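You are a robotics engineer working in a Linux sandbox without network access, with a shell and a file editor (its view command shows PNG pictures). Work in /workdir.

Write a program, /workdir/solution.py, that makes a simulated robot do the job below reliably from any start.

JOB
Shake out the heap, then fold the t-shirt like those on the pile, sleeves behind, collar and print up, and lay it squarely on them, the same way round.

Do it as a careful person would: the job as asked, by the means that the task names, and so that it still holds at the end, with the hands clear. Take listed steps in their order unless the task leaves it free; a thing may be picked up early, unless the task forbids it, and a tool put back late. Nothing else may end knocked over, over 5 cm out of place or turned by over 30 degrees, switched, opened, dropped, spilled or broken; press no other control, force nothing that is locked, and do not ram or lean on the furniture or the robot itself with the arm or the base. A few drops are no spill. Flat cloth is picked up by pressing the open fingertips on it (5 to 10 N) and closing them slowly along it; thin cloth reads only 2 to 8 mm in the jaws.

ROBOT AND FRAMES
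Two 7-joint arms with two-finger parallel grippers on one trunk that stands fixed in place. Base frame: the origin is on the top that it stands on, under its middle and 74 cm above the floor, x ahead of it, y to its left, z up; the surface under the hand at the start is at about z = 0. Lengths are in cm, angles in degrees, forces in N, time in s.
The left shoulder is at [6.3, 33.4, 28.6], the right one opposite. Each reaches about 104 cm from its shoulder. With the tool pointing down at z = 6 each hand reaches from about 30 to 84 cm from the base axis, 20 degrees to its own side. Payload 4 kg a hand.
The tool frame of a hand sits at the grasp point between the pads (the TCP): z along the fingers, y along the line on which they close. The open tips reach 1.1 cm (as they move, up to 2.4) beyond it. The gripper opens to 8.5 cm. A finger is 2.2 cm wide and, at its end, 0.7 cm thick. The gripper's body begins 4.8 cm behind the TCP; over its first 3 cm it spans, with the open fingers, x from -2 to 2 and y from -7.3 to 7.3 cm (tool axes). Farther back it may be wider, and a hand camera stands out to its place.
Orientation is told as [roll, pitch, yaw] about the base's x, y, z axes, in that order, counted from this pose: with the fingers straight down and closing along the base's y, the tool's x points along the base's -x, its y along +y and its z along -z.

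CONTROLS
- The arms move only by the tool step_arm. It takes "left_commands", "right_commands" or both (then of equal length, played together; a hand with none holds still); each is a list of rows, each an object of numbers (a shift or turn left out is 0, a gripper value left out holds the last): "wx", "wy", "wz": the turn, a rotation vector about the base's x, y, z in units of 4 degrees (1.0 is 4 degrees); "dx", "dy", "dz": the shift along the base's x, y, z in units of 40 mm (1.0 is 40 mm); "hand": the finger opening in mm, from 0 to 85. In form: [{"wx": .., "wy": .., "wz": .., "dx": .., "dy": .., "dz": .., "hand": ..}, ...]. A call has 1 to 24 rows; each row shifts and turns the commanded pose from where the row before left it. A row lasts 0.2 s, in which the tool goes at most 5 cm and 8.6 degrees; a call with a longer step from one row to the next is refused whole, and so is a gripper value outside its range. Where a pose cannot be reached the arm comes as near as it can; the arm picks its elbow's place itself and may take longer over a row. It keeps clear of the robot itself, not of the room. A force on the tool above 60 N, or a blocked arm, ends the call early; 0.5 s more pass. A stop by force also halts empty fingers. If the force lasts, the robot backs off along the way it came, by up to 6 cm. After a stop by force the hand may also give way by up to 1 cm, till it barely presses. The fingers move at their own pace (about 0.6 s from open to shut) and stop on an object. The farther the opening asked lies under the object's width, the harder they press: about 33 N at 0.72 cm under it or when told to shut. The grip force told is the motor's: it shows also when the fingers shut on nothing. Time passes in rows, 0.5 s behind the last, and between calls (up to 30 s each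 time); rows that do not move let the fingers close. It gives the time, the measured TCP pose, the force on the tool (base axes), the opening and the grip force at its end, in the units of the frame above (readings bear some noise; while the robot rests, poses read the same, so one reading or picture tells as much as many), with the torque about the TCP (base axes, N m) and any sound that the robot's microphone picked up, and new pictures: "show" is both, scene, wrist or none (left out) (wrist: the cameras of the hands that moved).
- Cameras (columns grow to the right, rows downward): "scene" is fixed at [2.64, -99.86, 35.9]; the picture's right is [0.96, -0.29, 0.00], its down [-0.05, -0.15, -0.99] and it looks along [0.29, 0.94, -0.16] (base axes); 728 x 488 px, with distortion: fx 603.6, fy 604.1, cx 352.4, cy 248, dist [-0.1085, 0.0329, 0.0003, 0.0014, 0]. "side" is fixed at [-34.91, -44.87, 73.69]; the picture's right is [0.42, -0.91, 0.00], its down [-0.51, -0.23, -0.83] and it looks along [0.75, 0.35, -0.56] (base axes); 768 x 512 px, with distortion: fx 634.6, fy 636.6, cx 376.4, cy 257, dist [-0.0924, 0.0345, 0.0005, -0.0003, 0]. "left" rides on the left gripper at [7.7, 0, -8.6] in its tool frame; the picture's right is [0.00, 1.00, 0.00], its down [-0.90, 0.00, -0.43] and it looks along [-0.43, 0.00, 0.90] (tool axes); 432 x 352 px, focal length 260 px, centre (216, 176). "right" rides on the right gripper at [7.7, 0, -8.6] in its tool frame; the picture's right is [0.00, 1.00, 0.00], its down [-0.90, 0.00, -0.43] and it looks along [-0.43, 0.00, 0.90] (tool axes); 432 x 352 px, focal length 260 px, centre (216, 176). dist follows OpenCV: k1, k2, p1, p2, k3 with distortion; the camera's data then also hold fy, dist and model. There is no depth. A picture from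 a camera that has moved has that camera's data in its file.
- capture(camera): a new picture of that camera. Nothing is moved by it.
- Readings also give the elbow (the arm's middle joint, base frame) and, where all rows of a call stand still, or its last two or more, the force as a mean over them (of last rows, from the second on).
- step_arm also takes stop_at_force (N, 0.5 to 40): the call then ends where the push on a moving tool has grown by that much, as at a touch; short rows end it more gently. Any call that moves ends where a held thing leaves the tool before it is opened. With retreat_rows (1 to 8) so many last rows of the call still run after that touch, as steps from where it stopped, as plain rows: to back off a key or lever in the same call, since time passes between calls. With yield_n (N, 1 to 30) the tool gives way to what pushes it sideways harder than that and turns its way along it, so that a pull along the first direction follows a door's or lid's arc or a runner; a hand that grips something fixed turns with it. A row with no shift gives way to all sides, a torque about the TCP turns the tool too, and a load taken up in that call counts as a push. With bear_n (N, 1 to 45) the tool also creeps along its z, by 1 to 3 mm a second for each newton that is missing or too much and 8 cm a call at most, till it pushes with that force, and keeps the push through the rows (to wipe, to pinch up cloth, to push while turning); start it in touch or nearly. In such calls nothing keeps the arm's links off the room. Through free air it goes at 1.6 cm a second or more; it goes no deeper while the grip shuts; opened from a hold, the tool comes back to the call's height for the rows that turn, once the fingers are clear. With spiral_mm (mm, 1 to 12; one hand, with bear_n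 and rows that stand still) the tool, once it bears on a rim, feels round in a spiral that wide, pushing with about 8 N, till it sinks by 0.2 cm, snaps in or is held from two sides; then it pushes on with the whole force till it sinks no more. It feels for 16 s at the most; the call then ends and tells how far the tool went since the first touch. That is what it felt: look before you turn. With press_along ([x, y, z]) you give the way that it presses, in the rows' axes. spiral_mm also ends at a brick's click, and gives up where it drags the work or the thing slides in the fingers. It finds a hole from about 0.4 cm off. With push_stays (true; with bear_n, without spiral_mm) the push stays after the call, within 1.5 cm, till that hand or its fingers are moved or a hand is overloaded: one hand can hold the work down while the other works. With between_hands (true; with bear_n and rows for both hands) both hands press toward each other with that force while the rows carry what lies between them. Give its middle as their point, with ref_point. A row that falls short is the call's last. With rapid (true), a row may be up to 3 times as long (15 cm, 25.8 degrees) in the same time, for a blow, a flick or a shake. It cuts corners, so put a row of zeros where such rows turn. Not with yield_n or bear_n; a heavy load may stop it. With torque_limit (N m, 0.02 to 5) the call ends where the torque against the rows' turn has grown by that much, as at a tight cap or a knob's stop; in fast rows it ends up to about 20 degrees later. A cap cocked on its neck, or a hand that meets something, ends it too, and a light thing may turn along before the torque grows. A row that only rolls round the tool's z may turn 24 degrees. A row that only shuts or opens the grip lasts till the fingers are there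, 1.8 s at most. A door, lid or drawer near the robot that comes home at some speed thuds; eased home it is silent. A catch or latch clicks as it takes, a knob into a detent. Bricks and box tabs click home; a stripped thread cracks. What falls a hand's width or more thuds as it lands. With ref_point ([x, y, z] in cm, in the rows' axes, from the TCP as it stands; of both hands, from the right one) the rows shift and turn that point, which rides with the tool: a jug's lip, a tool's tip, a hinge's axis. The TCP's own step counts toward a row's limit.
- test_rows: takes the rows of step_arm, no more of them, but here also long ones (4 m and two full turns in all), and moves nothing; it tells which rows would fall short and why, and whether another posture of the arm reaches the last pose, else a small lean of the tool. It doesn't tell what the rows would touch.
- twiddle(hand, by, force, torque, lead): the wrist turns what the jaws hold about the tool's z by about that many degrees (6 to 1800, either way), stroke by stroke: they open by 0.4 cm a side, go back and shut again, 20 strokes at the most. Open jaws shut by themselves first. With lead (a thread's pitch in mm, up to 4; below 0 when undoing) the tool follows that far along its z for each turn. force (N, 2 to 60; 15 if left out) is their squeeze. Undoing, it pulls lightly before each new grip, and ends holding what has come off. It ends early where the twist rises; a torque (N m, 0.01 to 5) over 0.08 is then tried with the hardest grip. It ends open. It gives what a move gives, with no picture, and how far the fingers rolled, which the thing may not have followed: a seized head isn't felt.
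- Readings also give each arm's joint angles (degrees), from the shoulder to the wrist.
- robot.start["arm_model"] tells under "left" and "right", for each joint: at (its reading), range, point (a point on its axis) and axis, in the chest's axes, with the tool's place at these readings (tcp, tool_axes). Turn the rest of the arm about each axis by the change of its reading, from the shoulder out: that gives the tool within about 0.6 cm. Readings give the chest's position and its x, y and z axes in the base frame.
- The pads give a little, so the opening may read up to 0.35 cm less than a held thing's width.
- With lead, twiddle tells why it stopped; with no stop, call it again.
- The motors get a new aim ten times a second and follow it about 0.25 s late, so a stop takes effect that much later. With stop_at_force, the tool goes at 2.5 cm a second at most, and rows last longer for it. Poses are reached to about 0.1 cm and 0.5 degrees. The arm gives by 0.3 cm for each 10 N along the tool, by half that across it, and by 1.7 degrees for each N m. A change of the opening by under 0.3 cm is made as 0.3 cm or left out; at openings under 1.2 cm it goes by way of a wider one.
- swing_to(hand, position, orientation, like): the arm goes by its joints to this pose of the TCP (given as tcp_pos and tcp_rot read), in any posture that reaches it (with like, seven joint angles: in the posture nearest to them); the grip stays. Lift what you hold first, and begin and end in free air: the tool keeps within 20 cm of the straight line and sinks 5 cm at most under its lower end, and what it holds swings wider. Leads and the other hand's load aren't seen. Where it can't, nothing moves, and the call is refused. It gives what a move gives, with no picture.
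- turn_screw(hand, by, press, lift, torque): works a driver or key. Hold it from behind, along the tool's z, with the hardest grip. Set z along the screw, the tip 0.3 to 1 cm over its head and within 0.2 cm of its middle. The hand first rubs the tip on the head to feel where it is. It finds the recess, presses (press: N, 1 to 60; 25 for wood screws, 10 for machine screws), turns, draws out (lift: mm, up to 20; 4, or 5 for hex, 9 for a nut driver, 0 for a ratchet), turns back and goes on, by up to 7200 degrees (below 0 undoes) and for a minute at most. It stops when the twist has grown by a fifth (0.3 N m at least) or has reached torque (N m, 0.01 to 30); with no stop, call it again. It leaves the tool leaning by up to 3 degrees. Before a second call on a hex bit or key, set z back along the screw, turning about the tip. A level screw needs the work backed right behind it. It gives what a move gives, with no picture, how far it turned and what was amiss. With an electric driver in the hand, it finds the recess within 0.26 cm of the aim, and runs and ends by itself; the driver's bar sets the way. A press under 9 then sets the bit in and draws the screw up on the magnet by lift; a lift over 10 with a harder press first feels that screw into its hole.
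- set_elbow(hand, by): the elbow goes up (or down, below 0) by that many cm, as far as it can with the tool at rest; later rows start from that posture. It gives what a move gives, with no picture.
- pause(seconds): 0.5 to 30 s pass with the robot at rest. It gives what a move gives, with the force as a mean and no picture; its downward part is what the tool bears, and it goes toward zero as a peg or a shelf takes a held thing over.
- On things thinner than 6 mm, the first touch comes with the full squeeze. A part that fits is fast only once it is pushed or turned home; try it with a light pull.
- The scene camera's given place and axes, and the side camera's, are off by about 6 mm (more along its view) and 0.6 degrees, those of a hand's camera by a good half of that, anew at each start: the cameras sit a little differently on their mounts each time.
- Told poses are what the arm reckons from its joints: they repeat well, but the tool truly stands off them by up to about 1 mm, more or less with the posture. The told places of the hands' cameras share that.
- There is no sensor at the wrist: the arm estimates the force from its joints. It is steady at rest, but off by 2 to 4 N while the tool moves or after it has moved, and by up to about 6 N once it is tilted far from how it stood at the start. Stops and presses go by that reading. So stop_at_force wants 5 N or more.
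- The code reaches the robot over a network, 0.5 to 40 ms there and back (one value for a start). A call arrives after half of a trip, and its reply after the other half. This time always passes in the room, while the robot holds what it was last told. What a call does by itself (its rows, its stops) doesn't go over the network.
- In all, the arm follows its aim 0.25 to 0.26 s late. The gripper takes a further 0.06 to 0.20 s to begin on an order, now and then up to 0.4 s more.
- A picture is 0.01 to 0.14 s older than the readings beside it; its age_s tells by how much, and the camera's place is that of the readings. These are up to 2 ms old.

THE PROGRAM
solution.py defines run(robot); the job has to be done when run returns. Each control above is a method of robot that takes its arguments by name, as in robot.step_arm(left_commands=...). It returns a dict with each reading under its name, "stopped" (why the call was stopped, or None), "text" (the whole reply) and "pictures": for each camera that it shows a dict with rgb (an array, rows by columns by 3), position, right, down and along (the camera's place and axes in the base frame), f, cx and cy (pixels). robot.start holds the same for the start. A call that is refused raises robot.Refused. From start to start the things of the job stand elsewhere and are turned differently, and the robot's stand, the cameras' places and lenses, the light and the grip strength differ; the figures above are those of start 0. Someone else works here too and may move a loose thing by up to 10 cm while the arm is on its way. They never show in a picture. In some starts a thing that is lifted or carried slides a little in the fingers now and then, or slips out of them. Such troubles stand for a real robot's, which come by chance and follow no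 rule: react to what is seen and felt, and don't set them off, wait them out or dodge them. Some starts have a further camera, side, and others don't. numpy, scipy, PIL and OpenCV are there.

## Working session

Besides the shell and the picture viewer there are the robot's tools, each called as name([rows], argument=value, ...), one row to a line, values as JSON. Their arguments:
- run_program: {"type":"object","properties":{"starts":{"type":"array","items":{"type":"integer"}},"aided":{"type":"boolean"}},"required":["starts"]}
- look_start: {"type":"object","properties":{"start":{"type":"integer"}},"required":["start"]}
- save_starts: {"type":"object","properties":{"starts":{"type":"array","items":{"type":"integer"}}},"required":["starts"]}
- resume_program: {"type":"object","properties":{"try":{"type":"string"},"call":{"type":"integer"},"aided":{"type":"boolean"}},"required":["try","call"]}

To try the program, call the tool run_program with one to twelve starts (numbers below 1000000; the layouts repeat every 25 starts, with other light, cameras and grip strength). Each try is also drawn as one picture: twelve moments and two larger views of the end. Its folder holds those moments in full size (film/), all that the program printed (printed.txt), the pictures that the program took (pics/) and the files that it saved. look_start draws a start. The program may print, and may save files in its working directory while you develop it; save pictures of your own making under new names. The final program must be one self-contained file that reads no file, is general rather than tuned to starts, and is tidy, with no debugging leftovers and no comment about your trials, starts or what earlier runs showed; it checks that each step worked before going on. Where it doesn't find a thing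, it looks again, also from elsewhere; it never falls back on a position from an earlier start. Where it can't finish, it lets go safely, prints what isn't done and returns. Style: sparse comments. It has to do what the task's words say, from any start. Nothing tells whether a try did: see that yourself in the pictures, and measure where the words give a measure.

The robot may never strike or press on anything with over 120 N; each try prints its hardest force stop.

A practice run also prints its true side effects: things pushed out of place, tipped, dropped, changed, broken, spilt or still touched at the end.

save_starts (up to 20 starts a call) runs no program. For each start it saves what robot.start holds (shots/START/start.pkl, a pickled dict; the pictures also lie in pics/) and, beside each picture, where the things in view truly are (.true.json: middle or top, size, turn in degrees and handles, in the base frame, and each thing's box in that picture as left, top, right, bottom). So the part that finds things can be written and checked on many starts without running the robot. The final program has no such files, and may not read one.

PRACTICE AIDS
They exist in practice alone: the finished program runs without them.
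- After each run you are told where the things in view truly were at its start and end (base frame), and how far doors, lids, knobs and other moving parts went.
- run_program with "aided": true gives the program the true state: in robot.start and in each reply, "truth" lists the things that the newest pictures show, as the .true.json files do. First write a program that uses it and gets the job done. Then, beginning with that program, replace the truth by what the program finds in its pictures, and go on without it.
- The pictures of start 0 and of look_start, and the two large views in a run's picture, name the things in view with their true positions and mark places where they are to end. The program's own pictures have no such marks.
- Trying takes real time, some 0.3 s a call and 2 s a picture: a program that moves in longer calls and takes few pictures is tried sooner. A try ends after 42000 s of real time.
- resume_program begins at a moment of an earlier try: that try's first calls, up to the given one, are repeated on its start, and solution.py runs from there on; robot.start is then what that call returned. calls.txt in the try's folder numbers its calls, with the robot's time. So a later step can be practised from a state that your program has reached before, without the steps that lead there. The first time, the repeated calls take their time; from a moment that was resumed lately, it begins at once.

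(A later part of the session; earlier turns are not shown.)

```bash
cd /workdir; cat src/b_motion.py; cat src/f_transfer.py
```

```text
class Rig:
    """Moves the arms and keeps their newest readings."""

    def __init__(self, robot, room):
        self.robot, self.room, self.state = robot, room, robot.start
        self.random = np.random.default_rng(0)

    def now(self, hand):
        axes = Rotation.from_euler("xyz", self.state[hand + "_tcp_rot"], degrees=True).as_matrix() @ DOWN_POSE
        return poses_of(np.array([self.state[hand + "_tcp_pos"]]), axes[None])[0]

    def width(self, hand):
        return self.state[hand + "_width"]

    def holds(self, hand):
        return 0.06 < self.width(hand) < 4.5 and self.state[hand + "_finger_force"] > 3

    def picture(self, camera):
        return self.robot.capture(camera=camera)["pictures"][camera]

    def settle(self):
        self.state = self.robot.pause(seconds=0.5)

    def play(self, rows, **options):
        """Gives why the rows were stopped, or None."""
        self.state = self.robot.step_arm(**{h + "_commands": r for h, r in rows.items()}, **options)
        return self.state["stopped"]

    @staticmethod
    def rows(way, opening=None):
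        axes = tool_axes(way)
        turns = Rotation.from_matrix(axes[1:] @ np.swapaxes(axes[:-1], 1, 2)).as_rotvec(degrees=True)
        steps = np.c_[np.diff(way[:, :3], axis=0), turns] / 4
        rows = [dict(zip(("dx", "dy", "dz", "wx", "wy", "wz"), map(float, s))) for s in steps]
        if opening is not None:
            rows[0]["hand"] = opening
        return rows

    def from_here(self, hand, way):
        way = np.atleast_2d(np.array(way, float))
        here = self.now(hand)
        here[3] = way[0, 3] + wrap(here[3] - way[0, 3])
        return np.vstack([here, way])

    def safe_rows(self, hand, ways):
        """For how many rows the elbow's drift neither winds the arm up nor takes it too near to something."""
        arm, way, room = self.room.arms[hand], ways[hand], self.room
        rolls, elbows = arm.drift(self.state[hand + "_joint angles"], way)
        others = room.arms[OTHER[hand]].body(ways.get(OTHER[hand], self.now(OTHER[hand])))[0]
        planned = arm.body(way)[0]
        gaps = room.beside(hand, arm.balls(elbows, way[:, :3], tool_axes(way)), others)
        off = np.linalg.norm(elbows - planned[:, 3], axis=1)
        near = (gaps < np.minimum(room.beside(hand, planned, others) - 1.2, 0.5)) & (np.gradient(gaps) < 0)
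        return np.argmax(np.r_[(near & (off > 2.5))[1:] | (rolls[1:] > max(40, rolls[0] + 15)), True])

    def follow(self, ways, step=4.8, opening=None, tries=3):
        """Leads the hands along their ways together, also on past a slip, and checks that they got there."""
        ways = in_rows({h: self.from_here(h, w) for h, w in ways.items()}, step)
        done, count = 0, len(next(iter(ways.values()))) - 1
        while done < count:
            size = int(np.ceil((count - done) / np.ceil((count - done) / 24)))
            part = {h: w[done:done + size + 1] for h, w in ways.items()}
            for hand in ways:
                if self.safe_rows(hand, part) < size:
                    self.raise_elbow(hand, 12)
            size = max(min(self.safe_rows(hand, part) for hand in ways), 1)
            stopped = self.play({h: self.rows(w[:size + 1], opening) for h, w in part.items()})
            if stopped:
                self.settle()
                if "left the tool" not in stopped:
                    raise Trouble(stopped)
            off = np.max([np.linalg.norm(w[:size + 1, :3] - self.now(h)[:3], axis=1) for h, w in part.items()], 0)
            if stopped or off[-1] > 1.5:
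                if not tries:
                    raise Trouble("a hand fell short")
                for hand in HANDS:
                    self.raise_elbow(hand, 12)
                rest = {h: w[min(done + off.argmin() + 1, count):] for h, w in ways.items()}
                return self.follow(rest, step, opening, tries - 1)
            done += size

    def can_follow(self, ways):
        """Asks the robot whether it would get along these ways."""
        reply = self.robot.test_rows(**{h + "_commands": self.rows(self.from_here(h, w)) for h, w in ways.items()})
        return not any("fall short" in key for key in reply)

    def route(self, hand, start, goal, other, floor=16.0):
        """A free way for one hand while the other rests, or None. Knots in joint space are bent till it is free."""
        room, arm = self.room, self.room.arms[hand]
        resting = room.alone(OTHER[hand], other)[1]

        def gaps(way):
            spare, balls, q = room.alone(hand, way)
            return np.minimum(spare, room.apart(balls, resting)[:, 0]), q

        ends = gaps(np.array([start, goal]))[0]
        if ends[1] < -1.8:
            return None
        need = min(0.0, ends.min() - 0.4)
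        raised = [p + [0, 0, max(floor - p[2], 0), 0, 0, 0] for p in (start, goal)]
        for i, p in enumerate((start, goal)):
            if gaps(raised[i][None])[0][0] < need:
                raised[i] = p
        first, last = arm.joints(np.array(raised))[0]
        lowest = min(floor, raised[0][2], raised[1][2]) - 2

        def judge(vias):
            knots = np.vstack([first, vias, last])
            middle = arm.poses(np.vstack([np.linspace(a, b, 10) for a, b in zip(knots, knots[1:])]))
            way = np.vstack([start, middle, goal])
            way[:, 3] = np.unwrap(way[:, 3], period=360)
            way = in_rows({hand: way})[hand]
            gap, q = gaps(way)
            least = min(gap.min(), middle[:, 2].min() - lowest, 45 - Arm.jump(q))
            return 20 * min(least - need, 0) - (np.maximum(2 - gap, 0) ** 1.5).sum() - 0.3 * len(way), least, way, vias

        best = judge(np.linspace(first, last, 5)[1:-1])
        for attempt in range(400):
            if best[1] > (min(1.5, ends.min() - 0.1) if attempt < 80 else need):
                break
            bend = np.outer(self.random.choice([0, 0.5, 1], 3), self.random.normal(size=6) * (self.random.random(6) < 0.5))
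            vias = best[3] + bend * [25, 15, 20, 10, 15, 40] * self.random.choice([0.3, 1])
            best = max(best, judge(np.clip(vias, Arm.LIMITS[0] + 2, Arm.LIMITS[1] - 2)), key=lambda c: c[0])
        return best[2] if best[1] >= need else None

    def travel(self, goals, opening=None):
        """Takes empty hands to their goals, one after the other."""
        for detour in (False, True):
            for order in itertools.permutations(goals):
                legs = [(h, self.rest(h)) for h in HANDS] * detour + [(h, goals[h]) for h in order]
                for legs in (legs, legs[1::-1] + legs[2:])[:1 + detour]:
                    place, ways = {h: self.now(h) for h in HANDS}, []
                    for hand, goal in legs:
                        ways.append(self.route(hand, place[hand], goal, place[OTHER[hand]]))
                        place[hand] = goal
                        if ways[-1] is None:
                            break
                    else:
                        for (hand, _), way in zip(legs, ways):
                            self.follow({hand: way[1:]}, opening=opening)
                            self.raise_elbow(hand)
                        return
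        raise NoWay("no free way for the arms")

    def raise_elbow(self, hand, least=20):
        """Brings the elbow back into the upright plane that the plans count on, if a joint is off by so much."""
        arm, readings, here = self.room.arms[hand], self.state[hand + "_joint angles"], self.now(hand)
        like = arm.upright(here)
        if np.abs(like - readings).max() < least:
            return
        points, _, axes = map(np.array, zip(*map(arm.chain, np.linspace(readings, like, 15))))
        others = self.room.arms[OTHER[hand]].body(self.now(OTHER[hand]))[0]
        gaps = self.room.beside(hand, arm.balls(points[:, 3], points[:, 7], axes), others)
        wander = np.linalg.norm(points[:, 7] - np.linspace(points[0, 7], points[-1, 7], 15), axis=1).max()
        if wander < min(here[2] - 9, 1.0 if self.holds(hand) else 15) and gaps.min() > min(gaps[0], gaps[-1], 1) - 1:
            with contextlib.suppress(self.robot.Refused):
                self.state = self.robot.swing_to(hand=hand, position=self.state[hand + "_tcp_pos"],
                                                 orientation=self.state[hand + "_tcp_rot"], like=like.tolist())
                return
        with contextlib.suppress(self.robot.Refused):
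            self.state = self.robot.set_elbow(hand=hand, by=20)

    def rest(self, hand, avoid=None):
        """A pose beside the working place, clear of the wall and of the other arm's way."""
        base = self.room.arms[hand].shoulder[:2]
        bearings = np.arange(45, -100, -7) * (1 if hand == "left" else -1)
        poses = np.array([pose(base + 27 * heading(a), z, a) for a in bearings for z in (30, 38)])
        room, balls, _ = self.room.alone(hand, poses)
        if avoid is not None:
            room = np.minimum(room, self.room.apart(balls, self.room.alone(OTHER[hand], avoid)[1]).min(1) - 1)
        return poses[np.argmax(room >= min(2.0, room.max()))]

    def bring(self, ways, opening):
        """Takes the hands to the beginnings of their ways; a hand that has none goes aside."""
        goals = {h: np.atleast_2d(w)[0] for h, w in ways.items()}
        for hand in set(HANDS) - set(ways):
            goals[hand] = self.rest(hand, np.atleast_2d(ways[OTHER[hand]]))
        self.travel({h: g for h, g in goals.items() if h in ways or np.linalg.norm(self.now(h)[:3] - g[:3]) > 2}, opening)


class Transfer:
    """Plans how both hands take the folded shirt by its fold, let it hang, and lay it on the pile.

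    A station is the middle (x, y, z) between the pinches, the collar's bearing, and for each hand its pitch about
    the fold, its yaw and its roll. The stations are moved till the arms and the cloth have room.
    """

    HANG, FREE = 22.0, slice(4, 13)
    BEYOND = 3.5  # the cloth leaves the fingers this far beyond the TCP
    LIFT = ((0, PINCH_Z), (1.5, 9), (3, 17), (5, 25))
    LAY = ((26, 24), (21.5, 22), (17, 19.5), (12.5, 15.5), (8, 11.5), (4, 7.7), (0, 4))

    def __init__(self, room, grips, goal, level):
        """The grips are the left and the right hand's; the goal is a frame for their middle, on a top at that level."""
        self.room, self.goal, self.span = room, goal, np.linalg.norm(grips[0] - grips[1])
        start = Frame(np.mean(grips, 0), bearing(grips[0] - grips[1]) - 90)
        turned = start.angle + wrap(goal.angle - start.angle)
        first = [(*start.world((u, 0)), z, start.angle) for u, z in self.LIFT]
        last = [(*goal.world((u, 0)), level + z, turned) for u, z in self.LAY]
        line = np.vstack([first, np.linspace(first[-1], last[0], 11)[1:-1], last])
        self.aim = np.c_[line, np.zeros((len(line), 6))]
        self.aim[self.FREE, 2] = 29
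        firm = np.array([100, 1, 0.4, 0.15] + [0] * 9 + [0.2, 0.4, 0.7, 1, 1, 1, 1])
        self.hold = np.c_[np.outer(firm, [2, 2, 3, 0.7]), np.tile((0.02, 0.04, 0.02), (len(line), 2))]
        self.hold[self.FREE, 2] = 0.1
        self.hold[0, 4:] = (30, 0.1, 0.06) * 2

    def ways(self, x, flips):
        ways = {}
        for hand, side, flip, turns in zip(HANDS, (1, -1), flips, np.split(x[:, 4:], 2, 1)):
            angle, (pitch, yaw, roll) = np.radians(x[:, 3]), np.radians(turns).T
            axes = about(2, angle) @ about(1, pitch) @ about(2, yaw + np.pi / 2) @ about(1, roll) @ about(2, flip * np.pi)
            held = x[:, :3] + side * self.span / 2 * np.c_[heading(x[:, 3] + 90).T, 0 * angle]
            ways[hand] = poses_of(held + self.BEYOND * (axes[:, :, 2] - UP), axes @ DOWN_POSE)
        return ways

    def survey(self, x, flips):
        """For each station the joint angles, and then all the gaps that must stay open."""
        room, pile = self.room, self.room.pile
        gaps, balls, joints = zip(*(room.gaps(*item) for item in self.ways(x, flips).items()))
        palms = np.concatenate([b[:, 12:18] for b in balls], 1)
        over_pile = palms[..., 2] - pile.top - 3 + np.maximum(pile.distance(palms), 0)
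        apart = np.linalg.norm(balls[0][:, :, None] - balls[1][:, None], axis=-1) - Arm.RADII - Arm.RADII[:, None]
        links = np.concatenate([b[:, :8] for b in balls], 1)
        before_mast = links[..., 0] + (links[..., 2] - 11) / 4 + 2.5 * np.maximum(np.abs(links[..., 1]) - 4, 0) - 6
        u, v = heading(x[:, 3]).T, heading(x[:, 3] + 90).T
        cloth = np.stack([np.c_[x[:, :2] + s * v + np.maximum(down + 2 - x[:, 2:3], 0) * u, np.maximum(x[:, 2] - down, 2)]
                          for s in (-8, 0, 8) for down in (5, 13, 21)], 1)
        hem = x[:, 2] - self.HANG - pile.top + np.maximum(pile.distance(x[:, :2]) - 3, 0)
        return np.c_[*joints, *gaps, over_pile, apart.min(2) - room.GAP, before_mast, room.around(cloth) - 1.5, hem]

    def plans(self, pitches=(0, 30, 45, 60, 75, 90)):
        """The costs and ways of the plans for which there is room, the best first."""
        found = []
        for pitch, flips in itertools.product(pitches, itertools.product((0, 1), repeat=2)):
            cost, x = self.solve(flips, pitch)
            ways, between = self.ways(x, flips), self.survey(np.linspace(x[:-1], x[1:], 4).reshape(-1, 10), flips)
            whole = in_rows({h: np.vstack([lifted(w[0], HOVER), w]) for h, w in ways.items()})
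            if between[:, 12:-1].min() > -1.5 and self.room.spare(whole) > -1.2:
                found.append((cost, ways))
        return sorted(found, key=lambda f: f[0])

    def solve(self, flips, pitch):
        """Gives the cost and the stations. The first guess leans the left hand by the pitch."""
        x, count = self.aim.copy(), len(self.aim)
        bend = self.room.passage(x[0, :2], x[-1, :2]) - x[self.FREE, :2].mean(0)
        x[self.FREE, :2] += np.sin(np.linspace(0, np.pi, 11)[1:-1, None]) * bend
        x[:, [6, 9]] = 20, -15
        x[:, 4] = pitch * np.clip(np.linspace(-1, 1, count), 0, 1)
        step = np.diff(np.eye(count), axis=0)
        twists = np.kron(np.eye(count) - np.eye(count)[0], np.diag([0] * 4 + [0, 0.04, 0.04] * 2))
        bends = np.vstack([twists, np.kron(step, np.diag([0.15] * 3 + [0.06] + [0.05] * 6))])
        stiff, hold, steps = bends.T @ bends, self.hold.ravel() ** 2, np.kron(step, np.eye(12))

        def judge(x):
            nudged = (x + 0.02 * np.eye(11, 10, -1)[:, None]).reshape(-1, 10)
            joints, gaps = np.split(self.survey(nudged, flips).reshape(11, count, -1), [12], -1)
            gaps[:, :self.FREE.start, -1] = gaps[:, self.FREE.stop:, -1] = 9
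            lack = 0.5 * np.maximum(2 - gaps, 0) + 2.5 * np.maximum(0.6 - gaps, 0)
            slopes = np.moveaxis(lack[1:] - lack[0], 0, 1) / 0.02
            jumps = steps @ joints[0].ravel()
            rates = np.clip(linalg.block_diag(*np.moveaxis(joints[1:] - joints[0], 0, -1)) / 0.02, -50, 50)
            fast = np.abs(jumps) > 30
            rates = (0.01 + 0.1 * fast)[:, None] * (steps @ rates)
            jumps = 0.01 * jumps + 0.1 * fast * (jumps - 30 * np.sign(jumps))
            flat, off = x.ravel(), (x - self.aim).ravel()
            return ((lack[0] ** 2).sum() + jumps @ jumps + flat @ stiff @ flat + hold @ off ** 2,
                    (slopes @ lack[0][..., None]).ravel() + jumps @ rates + stiff @ flat + hold * off,
                    linalg.block_diag(*slopes @ np.swapaxes(slopes, 1, 2)) + rates.T @ rates + stiff + np.diag(hold))

        now, damping = judge(x), 0.3
        for _ in range(80):
            tried = x - np.linalg.solve(now[2] + damping * np.diag(np.tile([1] * 3 + [0.1] * 7, count)), now[1]).reshape(x.shape)
            new = judge(tried)
            if new[0] >= now[0]:
                damping = damping * 4 + 0.01
                continue
            gain, x, now, damping = now[0] - new[0], tried, new, damping / 2.5
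            if gain < 0.001 * now[0] and damping < 0.1:
                break
        return now[0], x
```

```bash
cd /workdir; cat src/g_hands.py; cat src/h_job.py
```

```text
# ---------------------------------------------------------------- handling cloth

class Hands:
    """Pinches, carries and lets go."""

    def __init__(self, rig, eyes):
        self.rig, self.eyes = rig, eyes

    def approach(self, ways, shape=None, opening=35):
        self.rig.bring({h: np.vstack([lifted(w[0], HOVER), w]) for h, w in in_rows(ways).items()}, opening)
        if shape:
            self.eyes.confirm(shape, ways)

    def pinch(self, ways, least=0.06):
        self.rig.follow({h: w[0] for h, w in ways.items()}, step=4)
        self.rig.play({h: [{}, {}, {"hand": 0}] for h in ways}, bear_n=7, press_along=[0, 0, -1])
        self.check(ways, least)

    def check(self, hands, least=0.06):
        for hand in hands:
            if self.rig.width(hand) < least:
                raise Trouble(f"the {hand} hand holds too little cloth")

    def carry(self, ways, part=slice(1, None), step=4.8):
        self.rig.follow({h: w[part] for h, w in ways.items()}, step)

    def stretch(self, most):
        """Draws the hands apart till the cloth is taut, and eases it again."""
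        left, right = (self.rig.now(h)[:2] for h in HANDS)
        gain = (most - np.linalg.norm(left - right)) / 2
        out = {h: s * np.r_[unit(left - right), 0, 0, 0, 0] for h, s in zip(HANDS, (1, -1))}
        if gain > 0.5:
            ways = in_rows({h: [self.rig.now(h), self.rig.now(h) + gain * d] for h, d in out.items()}, 1.0)
            if self.rig.play({h: self.rig.rows(w) for h, w in ways.items()}, stop_at_force=7):
                self.rig.follow({h: self.rig.now(h) - EASE * d for h, d in out.items()})

    def shake(self):
        rows = [{"dz": z} for z in (-1.8, 0, 1.8, 0)] * 2
        self.rig.play({h: rows for h in HANDS}, rapid=True)

    def release(self, hands, opening=30):
        self.rig.play({h: [{"hand": opening}] for h in hands})
        self.rig.follow({h: lifted(self.rig.now(h), HOVER) for h in hands})

    def let_go(self):
        """Sets down whatever the hands hold, opens them and lifts them clear."""
        rig = self.rig
        rig.settle()
        holding = [h for h in HANDS if rig.holds(h)]
        drop = min([rig.now(h)[2] - 6 for h in holding], default=0)
        for drop in np.arange(drop, 2, -4):
            ways = in_rows({h: [rig.now(h), lifted(rig.now(h), -drop * (h in holding))] for h in HANDS}, 2.0)
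            if rig.room.spare(ways) > -1.5:
                rig.play({h: rig.rows(ways[h]) for h in holding}, stop_at_force=10)
                break
        shut = [h for h in HANDS if rig.width(h) < 2.5 or h in holding]
        if shut:
            rig.play({h: [{"hand": max(35, 10 * rig.width(h) + 20)}] for h in shut})
        low = [h for h in HANDS if rig.now(h)[2] < 12]
        if low:
            rig.play({h: [{"dz": 0.8}] * 3 for h in low})


# ---------------------------------------------------------------- the moves, as tracks

SLEEVE_GRIP = (14.0, 17.0)
SIDE_LINES = (-1.0, 0.35)  # narrower at the hem, where the flaps loosen while the shirt hangs
FOLD_GRIP, FOLD_DEPTH, FOLD_OPENING = 6.5, 1.4, 45
ALL_LAYERS = 0.5  # what the jaws read when they hold the flaps too
MOST_MOVES = 50


def line_of(p, q, frame):
    """The middle of two pinches, the bearing across them, that bearing turned to the frame's, and their distance."""
    angle = bearing(p - q) - 90
    return (p + q) / 2, angle, angle + wrap(frame.angle - angle), np.linalg.norm(p - q)


def hem_tracks(p, q, inward, frame):
    """Lifts the shirt by its hem till it hangs free, and draws it down onto the frame; p ends on the frame's left."""
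    middle, start, end, span = line_of(p, q, frame)
    peeled, top = middle + 8 * inward, frame.world((27.5, 0))
    down = [(frame.world((u, 0)), end, span + 1.5, z) for u, z in ((27.5, 47), (13.5, 34), (-1.5, 19), (-13.5, 7), (-18.5, 3))]
    return held_line((middle, start, span, PINCH_Z), (peeled, start, span + 1.5, 16),
                     ((peeled + top) / 2, (start + end) / 2, span + 1.5, 34), *down)


def drape(frame, angle, span, low):
    stations = ((-15, 37), (-8, 15), (3, 7), (17, 3.5)) if low else ((-15, 37), (0, 21), (17, 3.5))
    return [(frame.world((u, 0)), angle, span, z) for u, z in stations]


def tip_tracks(p, q, frame, widest, low=False):
    """Lifts the shirt by two tips, spreads it in the air and draws it down onto the frame."""
    middle, start, end, span = line_of(p, q, frame)
    top = frame.world((-15, 0))
    return held_line((middle, start, span, PINCH_Z), (middle, start, span, 14), ((middle + top) / 2, (start + end) / 2, span, 28),
                     (top, end, span, 37), *drape(frame, end, max(widest, span), low))


def side_tracks(frame, side, half, grips):
    """Turns a side in; the grips (u, v) at the hem and the sleeve are given as for the left side."""
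    return [arc(frame, -90 * side, (u, side * v), (u, side * (2 * line - v)), 0.8 * (v - line), 3.3, 25)
            for (u, v), line in zip(grips, np.add(half, SIDE_LINES))]


def collar_tracks(frame, grips, pile):
    """Turns the upper half over onto the lower, so that it is as long as the shirts on the pile."""
    line = HALF_LENGTH - pile.length - 0.6
    return [arc(frame, 180, (u, v), (2 * line - u, v), 15, 4.5, 20) for u, v in grips]


class Places:
    """Knows the frames in which a shirt can be spread, folded and taken away."""

    UNFIT = 1500

    def __init__(self, room, planner):
        self.room, self.planner, self.pile, self.half = room, planner, room.pile, room.pile.width / 2
        ground = along(mirrored([(-23, 0), (-23, 17), (3, 17), (5, 21), (12, 22), (19, 14), (23, 5), (23, 0)]), 4)
        frames = [Frame((x, y), a) for x in range(22, 56, 3) for y in range(-24, 25, 3) for a in range(75, 290, 15)]
        xy = np.array([f.world(ground) for f in frames])
        free = np.minimum(room.around(np.dstack([xy, np.zeros(xy.shape[:2])])), room.pile.distance(xy))
        free = np.minimum(free, room.table.inside(xy) - 2).min(1)
        frames = [f for f, gap in zip(frames, free) if gap > 0]
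        extra = 2 * np.maximum(3 - free[free > 0], 0) ** 2
        rough = extra + sum(planner.rough(np.array([f.carry(pair) for f in frames]))
                            for pair in np.array(self.folds(Frame((0, 0), 0)))[:, :, [0, -1]])
        self.frames, self.costs = [], []
        for _ in range(min(70, len(frames))):
            i = rough.argmin()
            self.frames.append(frames[i])
            self.costs.append(min(self.cost(frames[i]) + extra[i], self.UNFIT))
            rough += self.nearness(frames[i], frames) * (4 + self.costs[-1] / 25)
            rough[i] = np.inf
        self.costs, angles = np.array(self.costs), np.array([f.angle for f in self.frames])
        for angle in set(angles[self.costs < self.costs.min() + 500]):
            frame = self.frames[np.where(angles == angle, self.costs, np.inf).argmin()]
            grips = frame.world([(-1, -FOLD_GRIP), (-1, FOLD_GRIP)])
            plans = Transfer(room, grips, Frame(self.pile.world((-9, 0)), self.pile.angle), self.pile.top).plans((45, 75))
            self.costs[angles == angle] += min([cost for cost, _ in plans] + [400])
        self.middle = np.mean([self.frames[i].centre for i in np.argsort(self.costs)[:8]], 0)

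    def folds(self, frame, margin=0.0):
        return [*(side_tracks(frame, s, self.half, [(-20 - margin, 14.8 + margin), np.add(SLEEVE_GRIP, margin)]) for s in (1, -1)),
                collar_tracks(frame, [(18.3 + margin, s * (self.half - 2)) for s in (1, -1)], self.pile)]

    def total(self, moves):
        """The cost of some moves; infinite if there is no room for one of them."""
        total = 0
        for tracks in moves:
            total += self.planner.plan(tracks)[0] if total < np.inf else 0
        return total

    def cost(self, frame):
        """The cost of all the moves in a frame, allowing for a shirt that comes to lie a little off."""
        p, q = frame.world([(-12, 14.7), (-12, -14.7)])
        total = self.total(self.folds(frame) + [hem_tracks(p, q, frame.u, frame)])
        if total < np.inf:
            for tracks in self.folds(frame, 1.5) + self.folds(Frame(frame.world((-2, 0)), frame.angle))[:2]:
                total += min(self.planner.plan(tracks)[0], 400) / 2
        return total

    @staticmethod
    def nearness(frame, frames):
        """1 for the frames that are much like this one, else 0."""
        return np.array([np.linalg.norm(f.centre - frame.centre) < 5 and abs(wrap(f.angle - frame.angle)) < 10 for f in frames], float)

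    def suits(self, frame):
        """Whether a shirt can be folded where it lies; if not, frames like this one become dearer."""
        if abs(wrap(frame.angle)) > 62 and self.total(self.folds(frame)) < np.inf:
            return True
        self.costs += 150 * self.nearness(frame, self.frames)
        return False

    def best(self, options, most=np.inf):
        """The cheapest of options (cost, bearing, frame -> tracks) in any frame: the frame and the ways, or None."""
        order = sorted((cost + extra + (wrap(frame.angle - angle) / 14) ** 2, i, k) for k, (extra, angle, _) in enumerate(options)
                       for i, (frame, cost) in enumerate(zip(self.frames, self.costs)) if cost < most)
        least, found = np.inf, None
        for cost, i, k in order:
            if cost + 15 > least:
                break
            more, ways = self.planner.plan(options[k][2](self.frames[i]))
            if cost + more < least:
                least, found = cost + more, (self.frames[i], ways)
        return found


# ---------------------------------------------------------------- the job

class Job:
    """Looks, tells how far the shirt has come, and makes the next move."""

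    def __init__(self, robot):
        self.room = Room(robot.start, find_table(list(robot.start["pictures"].values())))
        self.rig = Rig(robot, self.room)
        self.eyes, self.planner = Eyes(self.rig), Planner(self.room)
        self.hands = Hands(self.rig, self.eyes)
        self.places = self.expected = self.frame = self.laid = self.bare = None
        self.folded, self.halved = frozenset(), False
        self.history, self.shaken = [], []

    def repeats(self, move):
        """How often this move was made since the last move of another kind."""
        return len(list(itertools.takewhile(move.__eq__, self.history[::-1])))

    def plan(self, tracks, **options):
        ways = self.planner.plan(tracks, **options)[1]
        if ways is None:
            raise Trouble("no room for the arms")
        return ways

    def expect(self, frame, points=mirrored(PATTERN)):
        self.expected = frame.world(np.array(points) * 1.05)

    def find_pile(self):
        known = self.room.pile
        pile = (known and self.eyes.pile_at(known.centre)) or self.eyes.search(self.eyes.pile_at)
        if pile is None:
            raise Trouble("the pile was not found")
        self.room.pile = pile
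        if self.places is None or np.linalg.norm(pile.centre - self.places.pile.centre) > 2:
            self.places = Places(self.room, self.planner)

    def find_shirt(self):
        shape = self.expected is not None and self.eyes.shirt_at(self.expected, 1.5 if self.halved else 0.4)
        shape = shape or self.eyes.search(self.eyes.shirt_at, self.room.pile)
        if shape is None:
            raise Trouble("the shirt was not found")
        self.expected = shape.outline[::len(shape.outline) // 16]
        return shape

    def spread(self, shape):
        """The flat or partly folded shirt that the outline shows, or None."""
        half = self.room.pile.width / 2
        guesses = [(Frame(f.world((HALF_LENGTH, 0)), f.angle), frozenset()) for _, f, _ in shape.hems()[:2]]
        if self.frame:
            for folded in {self.folded, self.folded | {1}, self.folded | {-1}}:
                middle = self.frame.world((0, -3.8 * sum(folded)))
                guesses += [(self.frame, folded), (Frame(self.frame.centre + shape.centre - middle, self.frame.angle), folded)]
        spreads = [s for s in (Spread(shape, *guess, half) for guess in guesses) if s.good]
        return min(spreads, key=lambda s: s.misfit, default=None)

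    def step(self, failures):
        """Makes one move and tells whether the job is done. After many failures in a row it starts afresh."""
        if self.bare:
            return self.inspect()
        if self.places is None:
            self.find_pile()
        shape = self.find_shirt()
        box = self.halved_box(shape)
        if failures >= 4:
            self.frame, self.halved = None, False
            pairs = self.tip_pairs(shape)
            if failures % 2 or not self.shake_out(shape, *pairs[0]):
                self.draw(shape, pairs[0])
        elif box:
            self.stack(shape, box)
        else:
            self.fold(shape)
        return False

    def fold(self, shape):
        spread = self.spread(shape)
        self.halved = False
        self.frame, self.folded = (spread.frame, spread.folded) if spread else (None, frozenset())
        face_up = shape.chart.area(shape.sun) > 25
        if spread is None:
            self.unfold(shape, face_up)
        elif not self.folded and (face_up or not self.places.suits(self.frame)):
            hem = Frame(self.frame.world((-HALF_LENGTH, 0)), self.frame.angle)
            self.lay_by_hem(shape, hem, 2 * HALF_WIDTH, face_up) or self.unfold(shape, face_up)
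        elif len(self.folded) < 2:
            self.fold_side(shape, -1 if 1 in self.folded else 1)
        else:
            widest = max(self.frame.local(shape.outline), key=lambda uv: abs(uv[1]))
            if abs(widest[1]) > self.room.pile.width / 2 + 1.7 and self.repeats("tuck") < 3:
                self.tuck(shape, widest)
            else:
                self.fold_collar(shape)

    def unfold(self, shape, face_up):
        """Takes the hem if it shows, else two outer tips; draws the shirt into reach where need be."""
        if self.history[-1:] == ["hem"] and self.laid and shape.area > 1050:
            # Pleats that stay when the shirt hangs by its hem fall out when it hangs by its sleeves.
            u, v = Frame(shape.centre, self.laid.angle).local(shape.outline).T
            if self.shake_out(shape, *(shape.tip(np.argmax(np.where(u > 2, s * v, -99))) for s in (1, -1))):
                return
        hems = [h for h in shape.hems() if h[0] < 4.2 and self.repeats("hem") < 3]
        if hems and self.lay_by_hem(shape, *hems[0][1:], face_up):
            return
        pairs = self.tip_pairs(shape)
        if not any(self.shake_out(shape, *pair) for pair in pairs[:1 + 3 * max(self.repeats("draw") - 1, 0)]):
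            self.draw(shape, pairs[0])

    def tip_pairs(self, shape):
        """Pairs of tips, the farthest apart first; those last that have led back to a shape like this one."""
        peaks, turn = shape.corners(30)
        doubt, rated = 0.03 * min(self.repeats("tips"), 4), []
        for i, j in itertools.combinations(peaks, 2):
            pair = shape.tip(i), shape.tip(j)
            span = np.linalg.norm(pair[0] - pair[1])
            stale = shape.area > 650 and any(abs(a - shape.area) < 60 and abs(s - span) < 7 for a, s in self.shaken[-3:])
            rated.append((span * self.rig.random.normal(1, doubt) + 0.02 * (turn[i] + turn[j]) - 25 * stale, pair))
        if not rated:
            raise Trouble("the shirt shows no tips")
        return [pair for _, pair in sorted(rated, key=lambda r: -r[0])]

    def shake_out(self, shape, p, q):
        table = self.room.table
        p, q = sorted((p, q), key=lambda xy: table.local(xy)[1])
        if self.planner.plan([t[:2] for t in tip_tracks(p, q, table, 0)])[1] is None:
            return False
        rolled = self.repeats("tips") > 0 and shape.area < 650
        # A shirt that is wound round the line between its tips unwinds when it is drawn the right way over the table.
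        back = 180 * (rolled and self.repeats("tips") % 2)
        found = self.places.best([(extra, bearing(a - b) - 90, lambda f, a=a, b=b: tip_tracks(
            *(a, b)[::-1 if back else 1], Frame(f.centre, f.angle + back), 44, rolled)) for extra, a, b in ((0, p, q), (150, q, p))])
        if found is None:
            return False
        frame, ways = Frame(found[0].centre, found[0].angle + back), found[1]
        self.history.append("tips")
        self.hands.approach(ways, shape)
        self.hands.pinch(ways)
        self.expect(frame, mirrored([(-17, 18), (18, 24)]))
        self.hands.carry(ways, slice(1, 4))
        self.hands.stretch(44)
        self.hands.shake()
        held = {h: self.rig.now(h) for h in sorted(HANDS, key=lambda h: -frame.local(self.rig.now(h))[1])}
        span = np.linalg.norm(held["left"][:2] - held["right"][:2])
        down = self.planner.plan(held_line(*drape(frame, frame.angle, span, rolled)), hands=tuple(held), held=held)[1]
        self.hands.carry(down or {h: w[4:] for h, w in ways.items()}, slice(0, None))
        self.shaken.append((shape.area, np.linalg.norm(p - q)))
        self.hands.release(ways)
        return True

    def lay_by_hem(self, shape, hem, width, flip):
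        corners = []
        for side in (1, -1):
            corner = hem.world((3, side * (width / 2 - 2)))
            corner = shape.inset(corner, side * hem.v, 1.5)
            corners.append(shape.inset(corner, -hem.u, 1.3 + 0.3 * self.repeats("hem")))
        p, q = corners[::-1] if flip else corners
        if self.planner.plan([t[:2] for t in hem_tracks(p, q, hem.u, hem)])[1] is None:
            return False
        found = self.places.best([(0, bearing(p - q) - 90, lambda f: hem_tracks(p, q, hem.u, f))], Places.UNFIT)
        if found is None:
            return False
        frame, ways = found
        self.history.append("hem")
        self.laid = None
        self.hands.approach(ways, shape)
        self.hands.pinch(ways)
        self.expect(frame)
        self.hands.carry(ways, slice(1, 4))
        self.hands.carry(ways, slice(4, None))
        self.laid = frame
        self.hands.release(ways)
        return True

    def draw(self, shape, tips):
        """Draws the shirt toward the working place: by the tip that is harder to reach, else by any part that can be."""
        p, q = sorted(tips, key=lambda xy: -xy[1])
        middle = self.places.middle + self.rig.random.normal(0, 1.5 * min(self.repeats("draw"), 4), 2)
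        reach, shift = 17 * unit(unit(p - q) + [0, 1]), middle - shape.centre
        self.history.append("draw")

        def rank(pull):
            hand, tip, target = pull
            cost = self.planner.plan([track(Frame(tip, bearing(reach)), 90, (0, 0, PINCH_Z), (0, 0, 14))], (hand,))[0]
            return np.linalg.norm(target - tip) < 6, unit(target - tip) @ unit(shape.centre - tip) > 0.5, -cost

        others = [shape.tip(i) for i in sorted(shape.corners(25)[0], key=lambda i: -shape.outline[i] @ shift)] + [shape.centre]
        pulls = [pull[1:] for pull in sorted(zip(HANDS, (p, q), (middle + reach, middle - reach)), key=rank)]
        for grip, target in pulls + [(xy, xy + shift) for xy in others]:
            far = np.linalg.norm(target - grip)
            line = track(Frame(grip, bearing(target - grip)), 0, (0, 0, PINCH_Z), *[(s * far, 0, 7) for s in (0.1, 0.5, 0.9)], (far, 0, 3.5))
            ways = self.planner.plan([line], turns=(0, 30, -30, 60, -60, 90))[1]
            if ways:
                self.hands.approach(ways, shape)
                self.hands.pinch(ways)
                self.expected = np.vstack([self.expected + 0.3 * (target - grip), target])
                self.hands.carry(ways)
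                self.hands.release(ways, 40)
                return
        raise Trouble("the shirt is out of reach")

    def turn_over(self, shape, tracks, step):
        ways = self.plan(tracks)
        self.hands.approach(ways, shape)
        self.hands.pinch(ways)
        self.hands.carry(ways, step=step)
        self.hands.release(ways)

    def fold_side(self, shape, side):
        frame, move = self.frame, f"side {side}"
        deeper = 0.3 * min(self.repeats(move), 2)
        corner = shape.inset(frame.world((-19, side * 13)), -frame.u, 1.9)
        corner = shape.inset(corner, side * frame.v, 1.2 + deeper)
        sleeve = shape.inset(frame.world(np.multiply(SLEEVE_GRIP, (1, side))), frame.u, 1.6 + deeper)
        self.history.append(move)
        self.turn_over(shape, side_tracks(frame, side, self.room.pile.width / 2, frame.local([corner, sleeve]) * [1, side]), 3)

    def tuck(self, shape, tip):
        """Turns in a sleeve that sticks out of a folded side."""
        self.history.append("tuck")
        half, side, u, v = self.room.pile.width / 2, np.sign(tip[1]), tip[0], abs(tip[1]) - 1.2
        self.turn_over(shape, [arc(self.frame, -90 * side, (u, side * v), (u, side * min(2 * half - v - 3, half - 4)), 4, 4.0, 20)], 3)

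    def fold_collar(self, shape):
        frame, half = self.frame, self.room.pile.width / 2
        corners = [shape.inset(frame.world((16, s * (half - 2))), s * frame.v, 2.0) for s in (1, -1)]
        corners = [shape.inset(c, frame.u, 1.7 + 0.3 * min(self.repeats("half"), 2)) for c in corners]
        self.history.append("half")
        self.halved = True
        self.turn_over(shape, collar_tracks(frame, frame.local(corners), self.room.pile), 3.5)
        self.expect(frame, mirrored([(-23, half + 1), (1, half + 1)]))

    def halved_box(self, shape):
        """The frame of the finished fold, with u toward the collar, or None if it is not like those on the pile."""
        pile, chart = self.room.pile, shape.chart
        if not (self.halved and chart.area(shape.sun) > 25):
            return None
        box, (length, width) = box_of(chart.xy[shape.mask], self.frame.angle + 180)
        fits = abs(length - pile.length) < 3.5 and abs(width - pile.width) < 3.5 and shape.area > 0.8 * length * width
        return box if fits else None

    def stack(self, shape, box):
        """Carries the folded shirt by its fold onto the pile; failing that, to a place from which it can go on."""
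        tries = self.repeats("stack")
        self.history.append("stack")
        self.find_pile()
        pile, places = self.room.pile, self.places
        bare = Survey(self.eyes, pile)
        grips = [shape.inset(box.world((-9, s * FOLD_GRIP)), -box.u, FOLD_DEPTH + 0.4 * min(tries, 2)) for s in (1, -1)]
        goals = [(Frame(pile.world(box.local(np.mean(grips, 0)) + [0.2, 0]), pile.angle), pile.top)]
        goals += [(Frame(places.frames[i].centre, places.frames[i].angle + 180), 0.0) for i in np.argsort(places.costs)[:5]]
        for goal, level in goals:
            for _, ways in Transfer(self.room, grips, goal, level).plans():
                try:
                    self.hands.approach(ways, shape, FOLD_OPENING)
                except NoWay:
                    continue
                if self.rig.can_follow(ways):
                    self.hands.pinch(ways, ALL_LAYERS if tries < 3 else 0.06)
                    self.hands.carry(ways, slice(1, Transfer.FREE.start), 3.5)
                    self.hands.check(ways)
                    self.bare, self.frame = bare if level else None, Frame(goal.centre, goal.angle + 180)
                    self.expect(goal, mirrored([(-3, 10), (21, 10)]))
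                    self.hands.carry(ways, slice(Transfer.FREE.start, Transfer.FREE.stop + 1), 3.5)
                    self.rig.settle()
                    self.hands.carry(ways, slice(Transfer.FREE.stop + 1, None), 2.5)
                    return self.hands.release(ways, 35)
        raise Trouble("no way to the pile")

    def inspect(self):
        """Tells whether the shirt lies squarely on the pile; if it lies there badly, takes it off again."""
        spill, shift = Survey(self.eyes, self.bare.pile, self.bare).change(self.bare)
        if self.is_neat(spill, shift):
            return True
        self.expected = None
        if spill.max() < 14 and shift[2] > 0.8 and self.repeats("off") < 3:
            self.take_off()
        self.bare, self.frame, self.halved = None, None, False
        self.find_pile()
        return False

    def is_neat(self, spill, shift):
        most = 1.8 + 0.2 * min(self.history.count("off"), 2)
        return (spill.max() < most and (spill[:2] + spill[2:]).max() < most + 0.4
                and abs(shift[0] - 1) < most + 0.4 and abs(shift[1]) < most and shift[2] > 0.8)

    def take_off(self):
        pile, middle = self.room.pile, self.places.middle
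        grip = pile.world(np.add((-2, 0), self.rig.random.normal(0, min(2 * self.repeats("off"), 3), 2).clip(-6, 6)))
        self.history.append("off")
        onward = unit(middle - grip)
        via = self.room.passage(grip, middle)
        stations = [(grip, pile.top + PINCH_Z + 0.6), (grip, 22), ((grip + via) / 2, 36), (via, 38),
                    (middle - 10 * onward, 34), (middle, 20), (middle + 12 * onward, 5)]
        line = track(Frame((0, 0), 0), pile.angle, *[(*xy, z) for xy, z in stations])
        ways = self.plan([line], turns=(0, 30, -30, 60, -60, 90))
        self.hands.approach(ways)
        self.hands.pinch(ways)
        self.expected = middle + np.outer((-18, 0, 14), onward)
        self.hands.carry(ways)
        self.hands.release(ways)


def run(robot):
    job, troubles = Job(robot), []
    for hand in HANDS:
        job.rig.raise_elbow(hand)
    for _ in range(MOST_MOVES):
        try:
            if job.step(len(troubles)):
                return
            troubles = []
        except (Trouble, robot.Refused) as trouble:
            troubles.append(str(trouble))
            with contextlib.suppress(robot.Refused):
                job.hands.let_go()
            if len(troubles) > 9:
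                break
    print("Not done: the shirt is not folded and on the pile.", *troubles[-1:])
```

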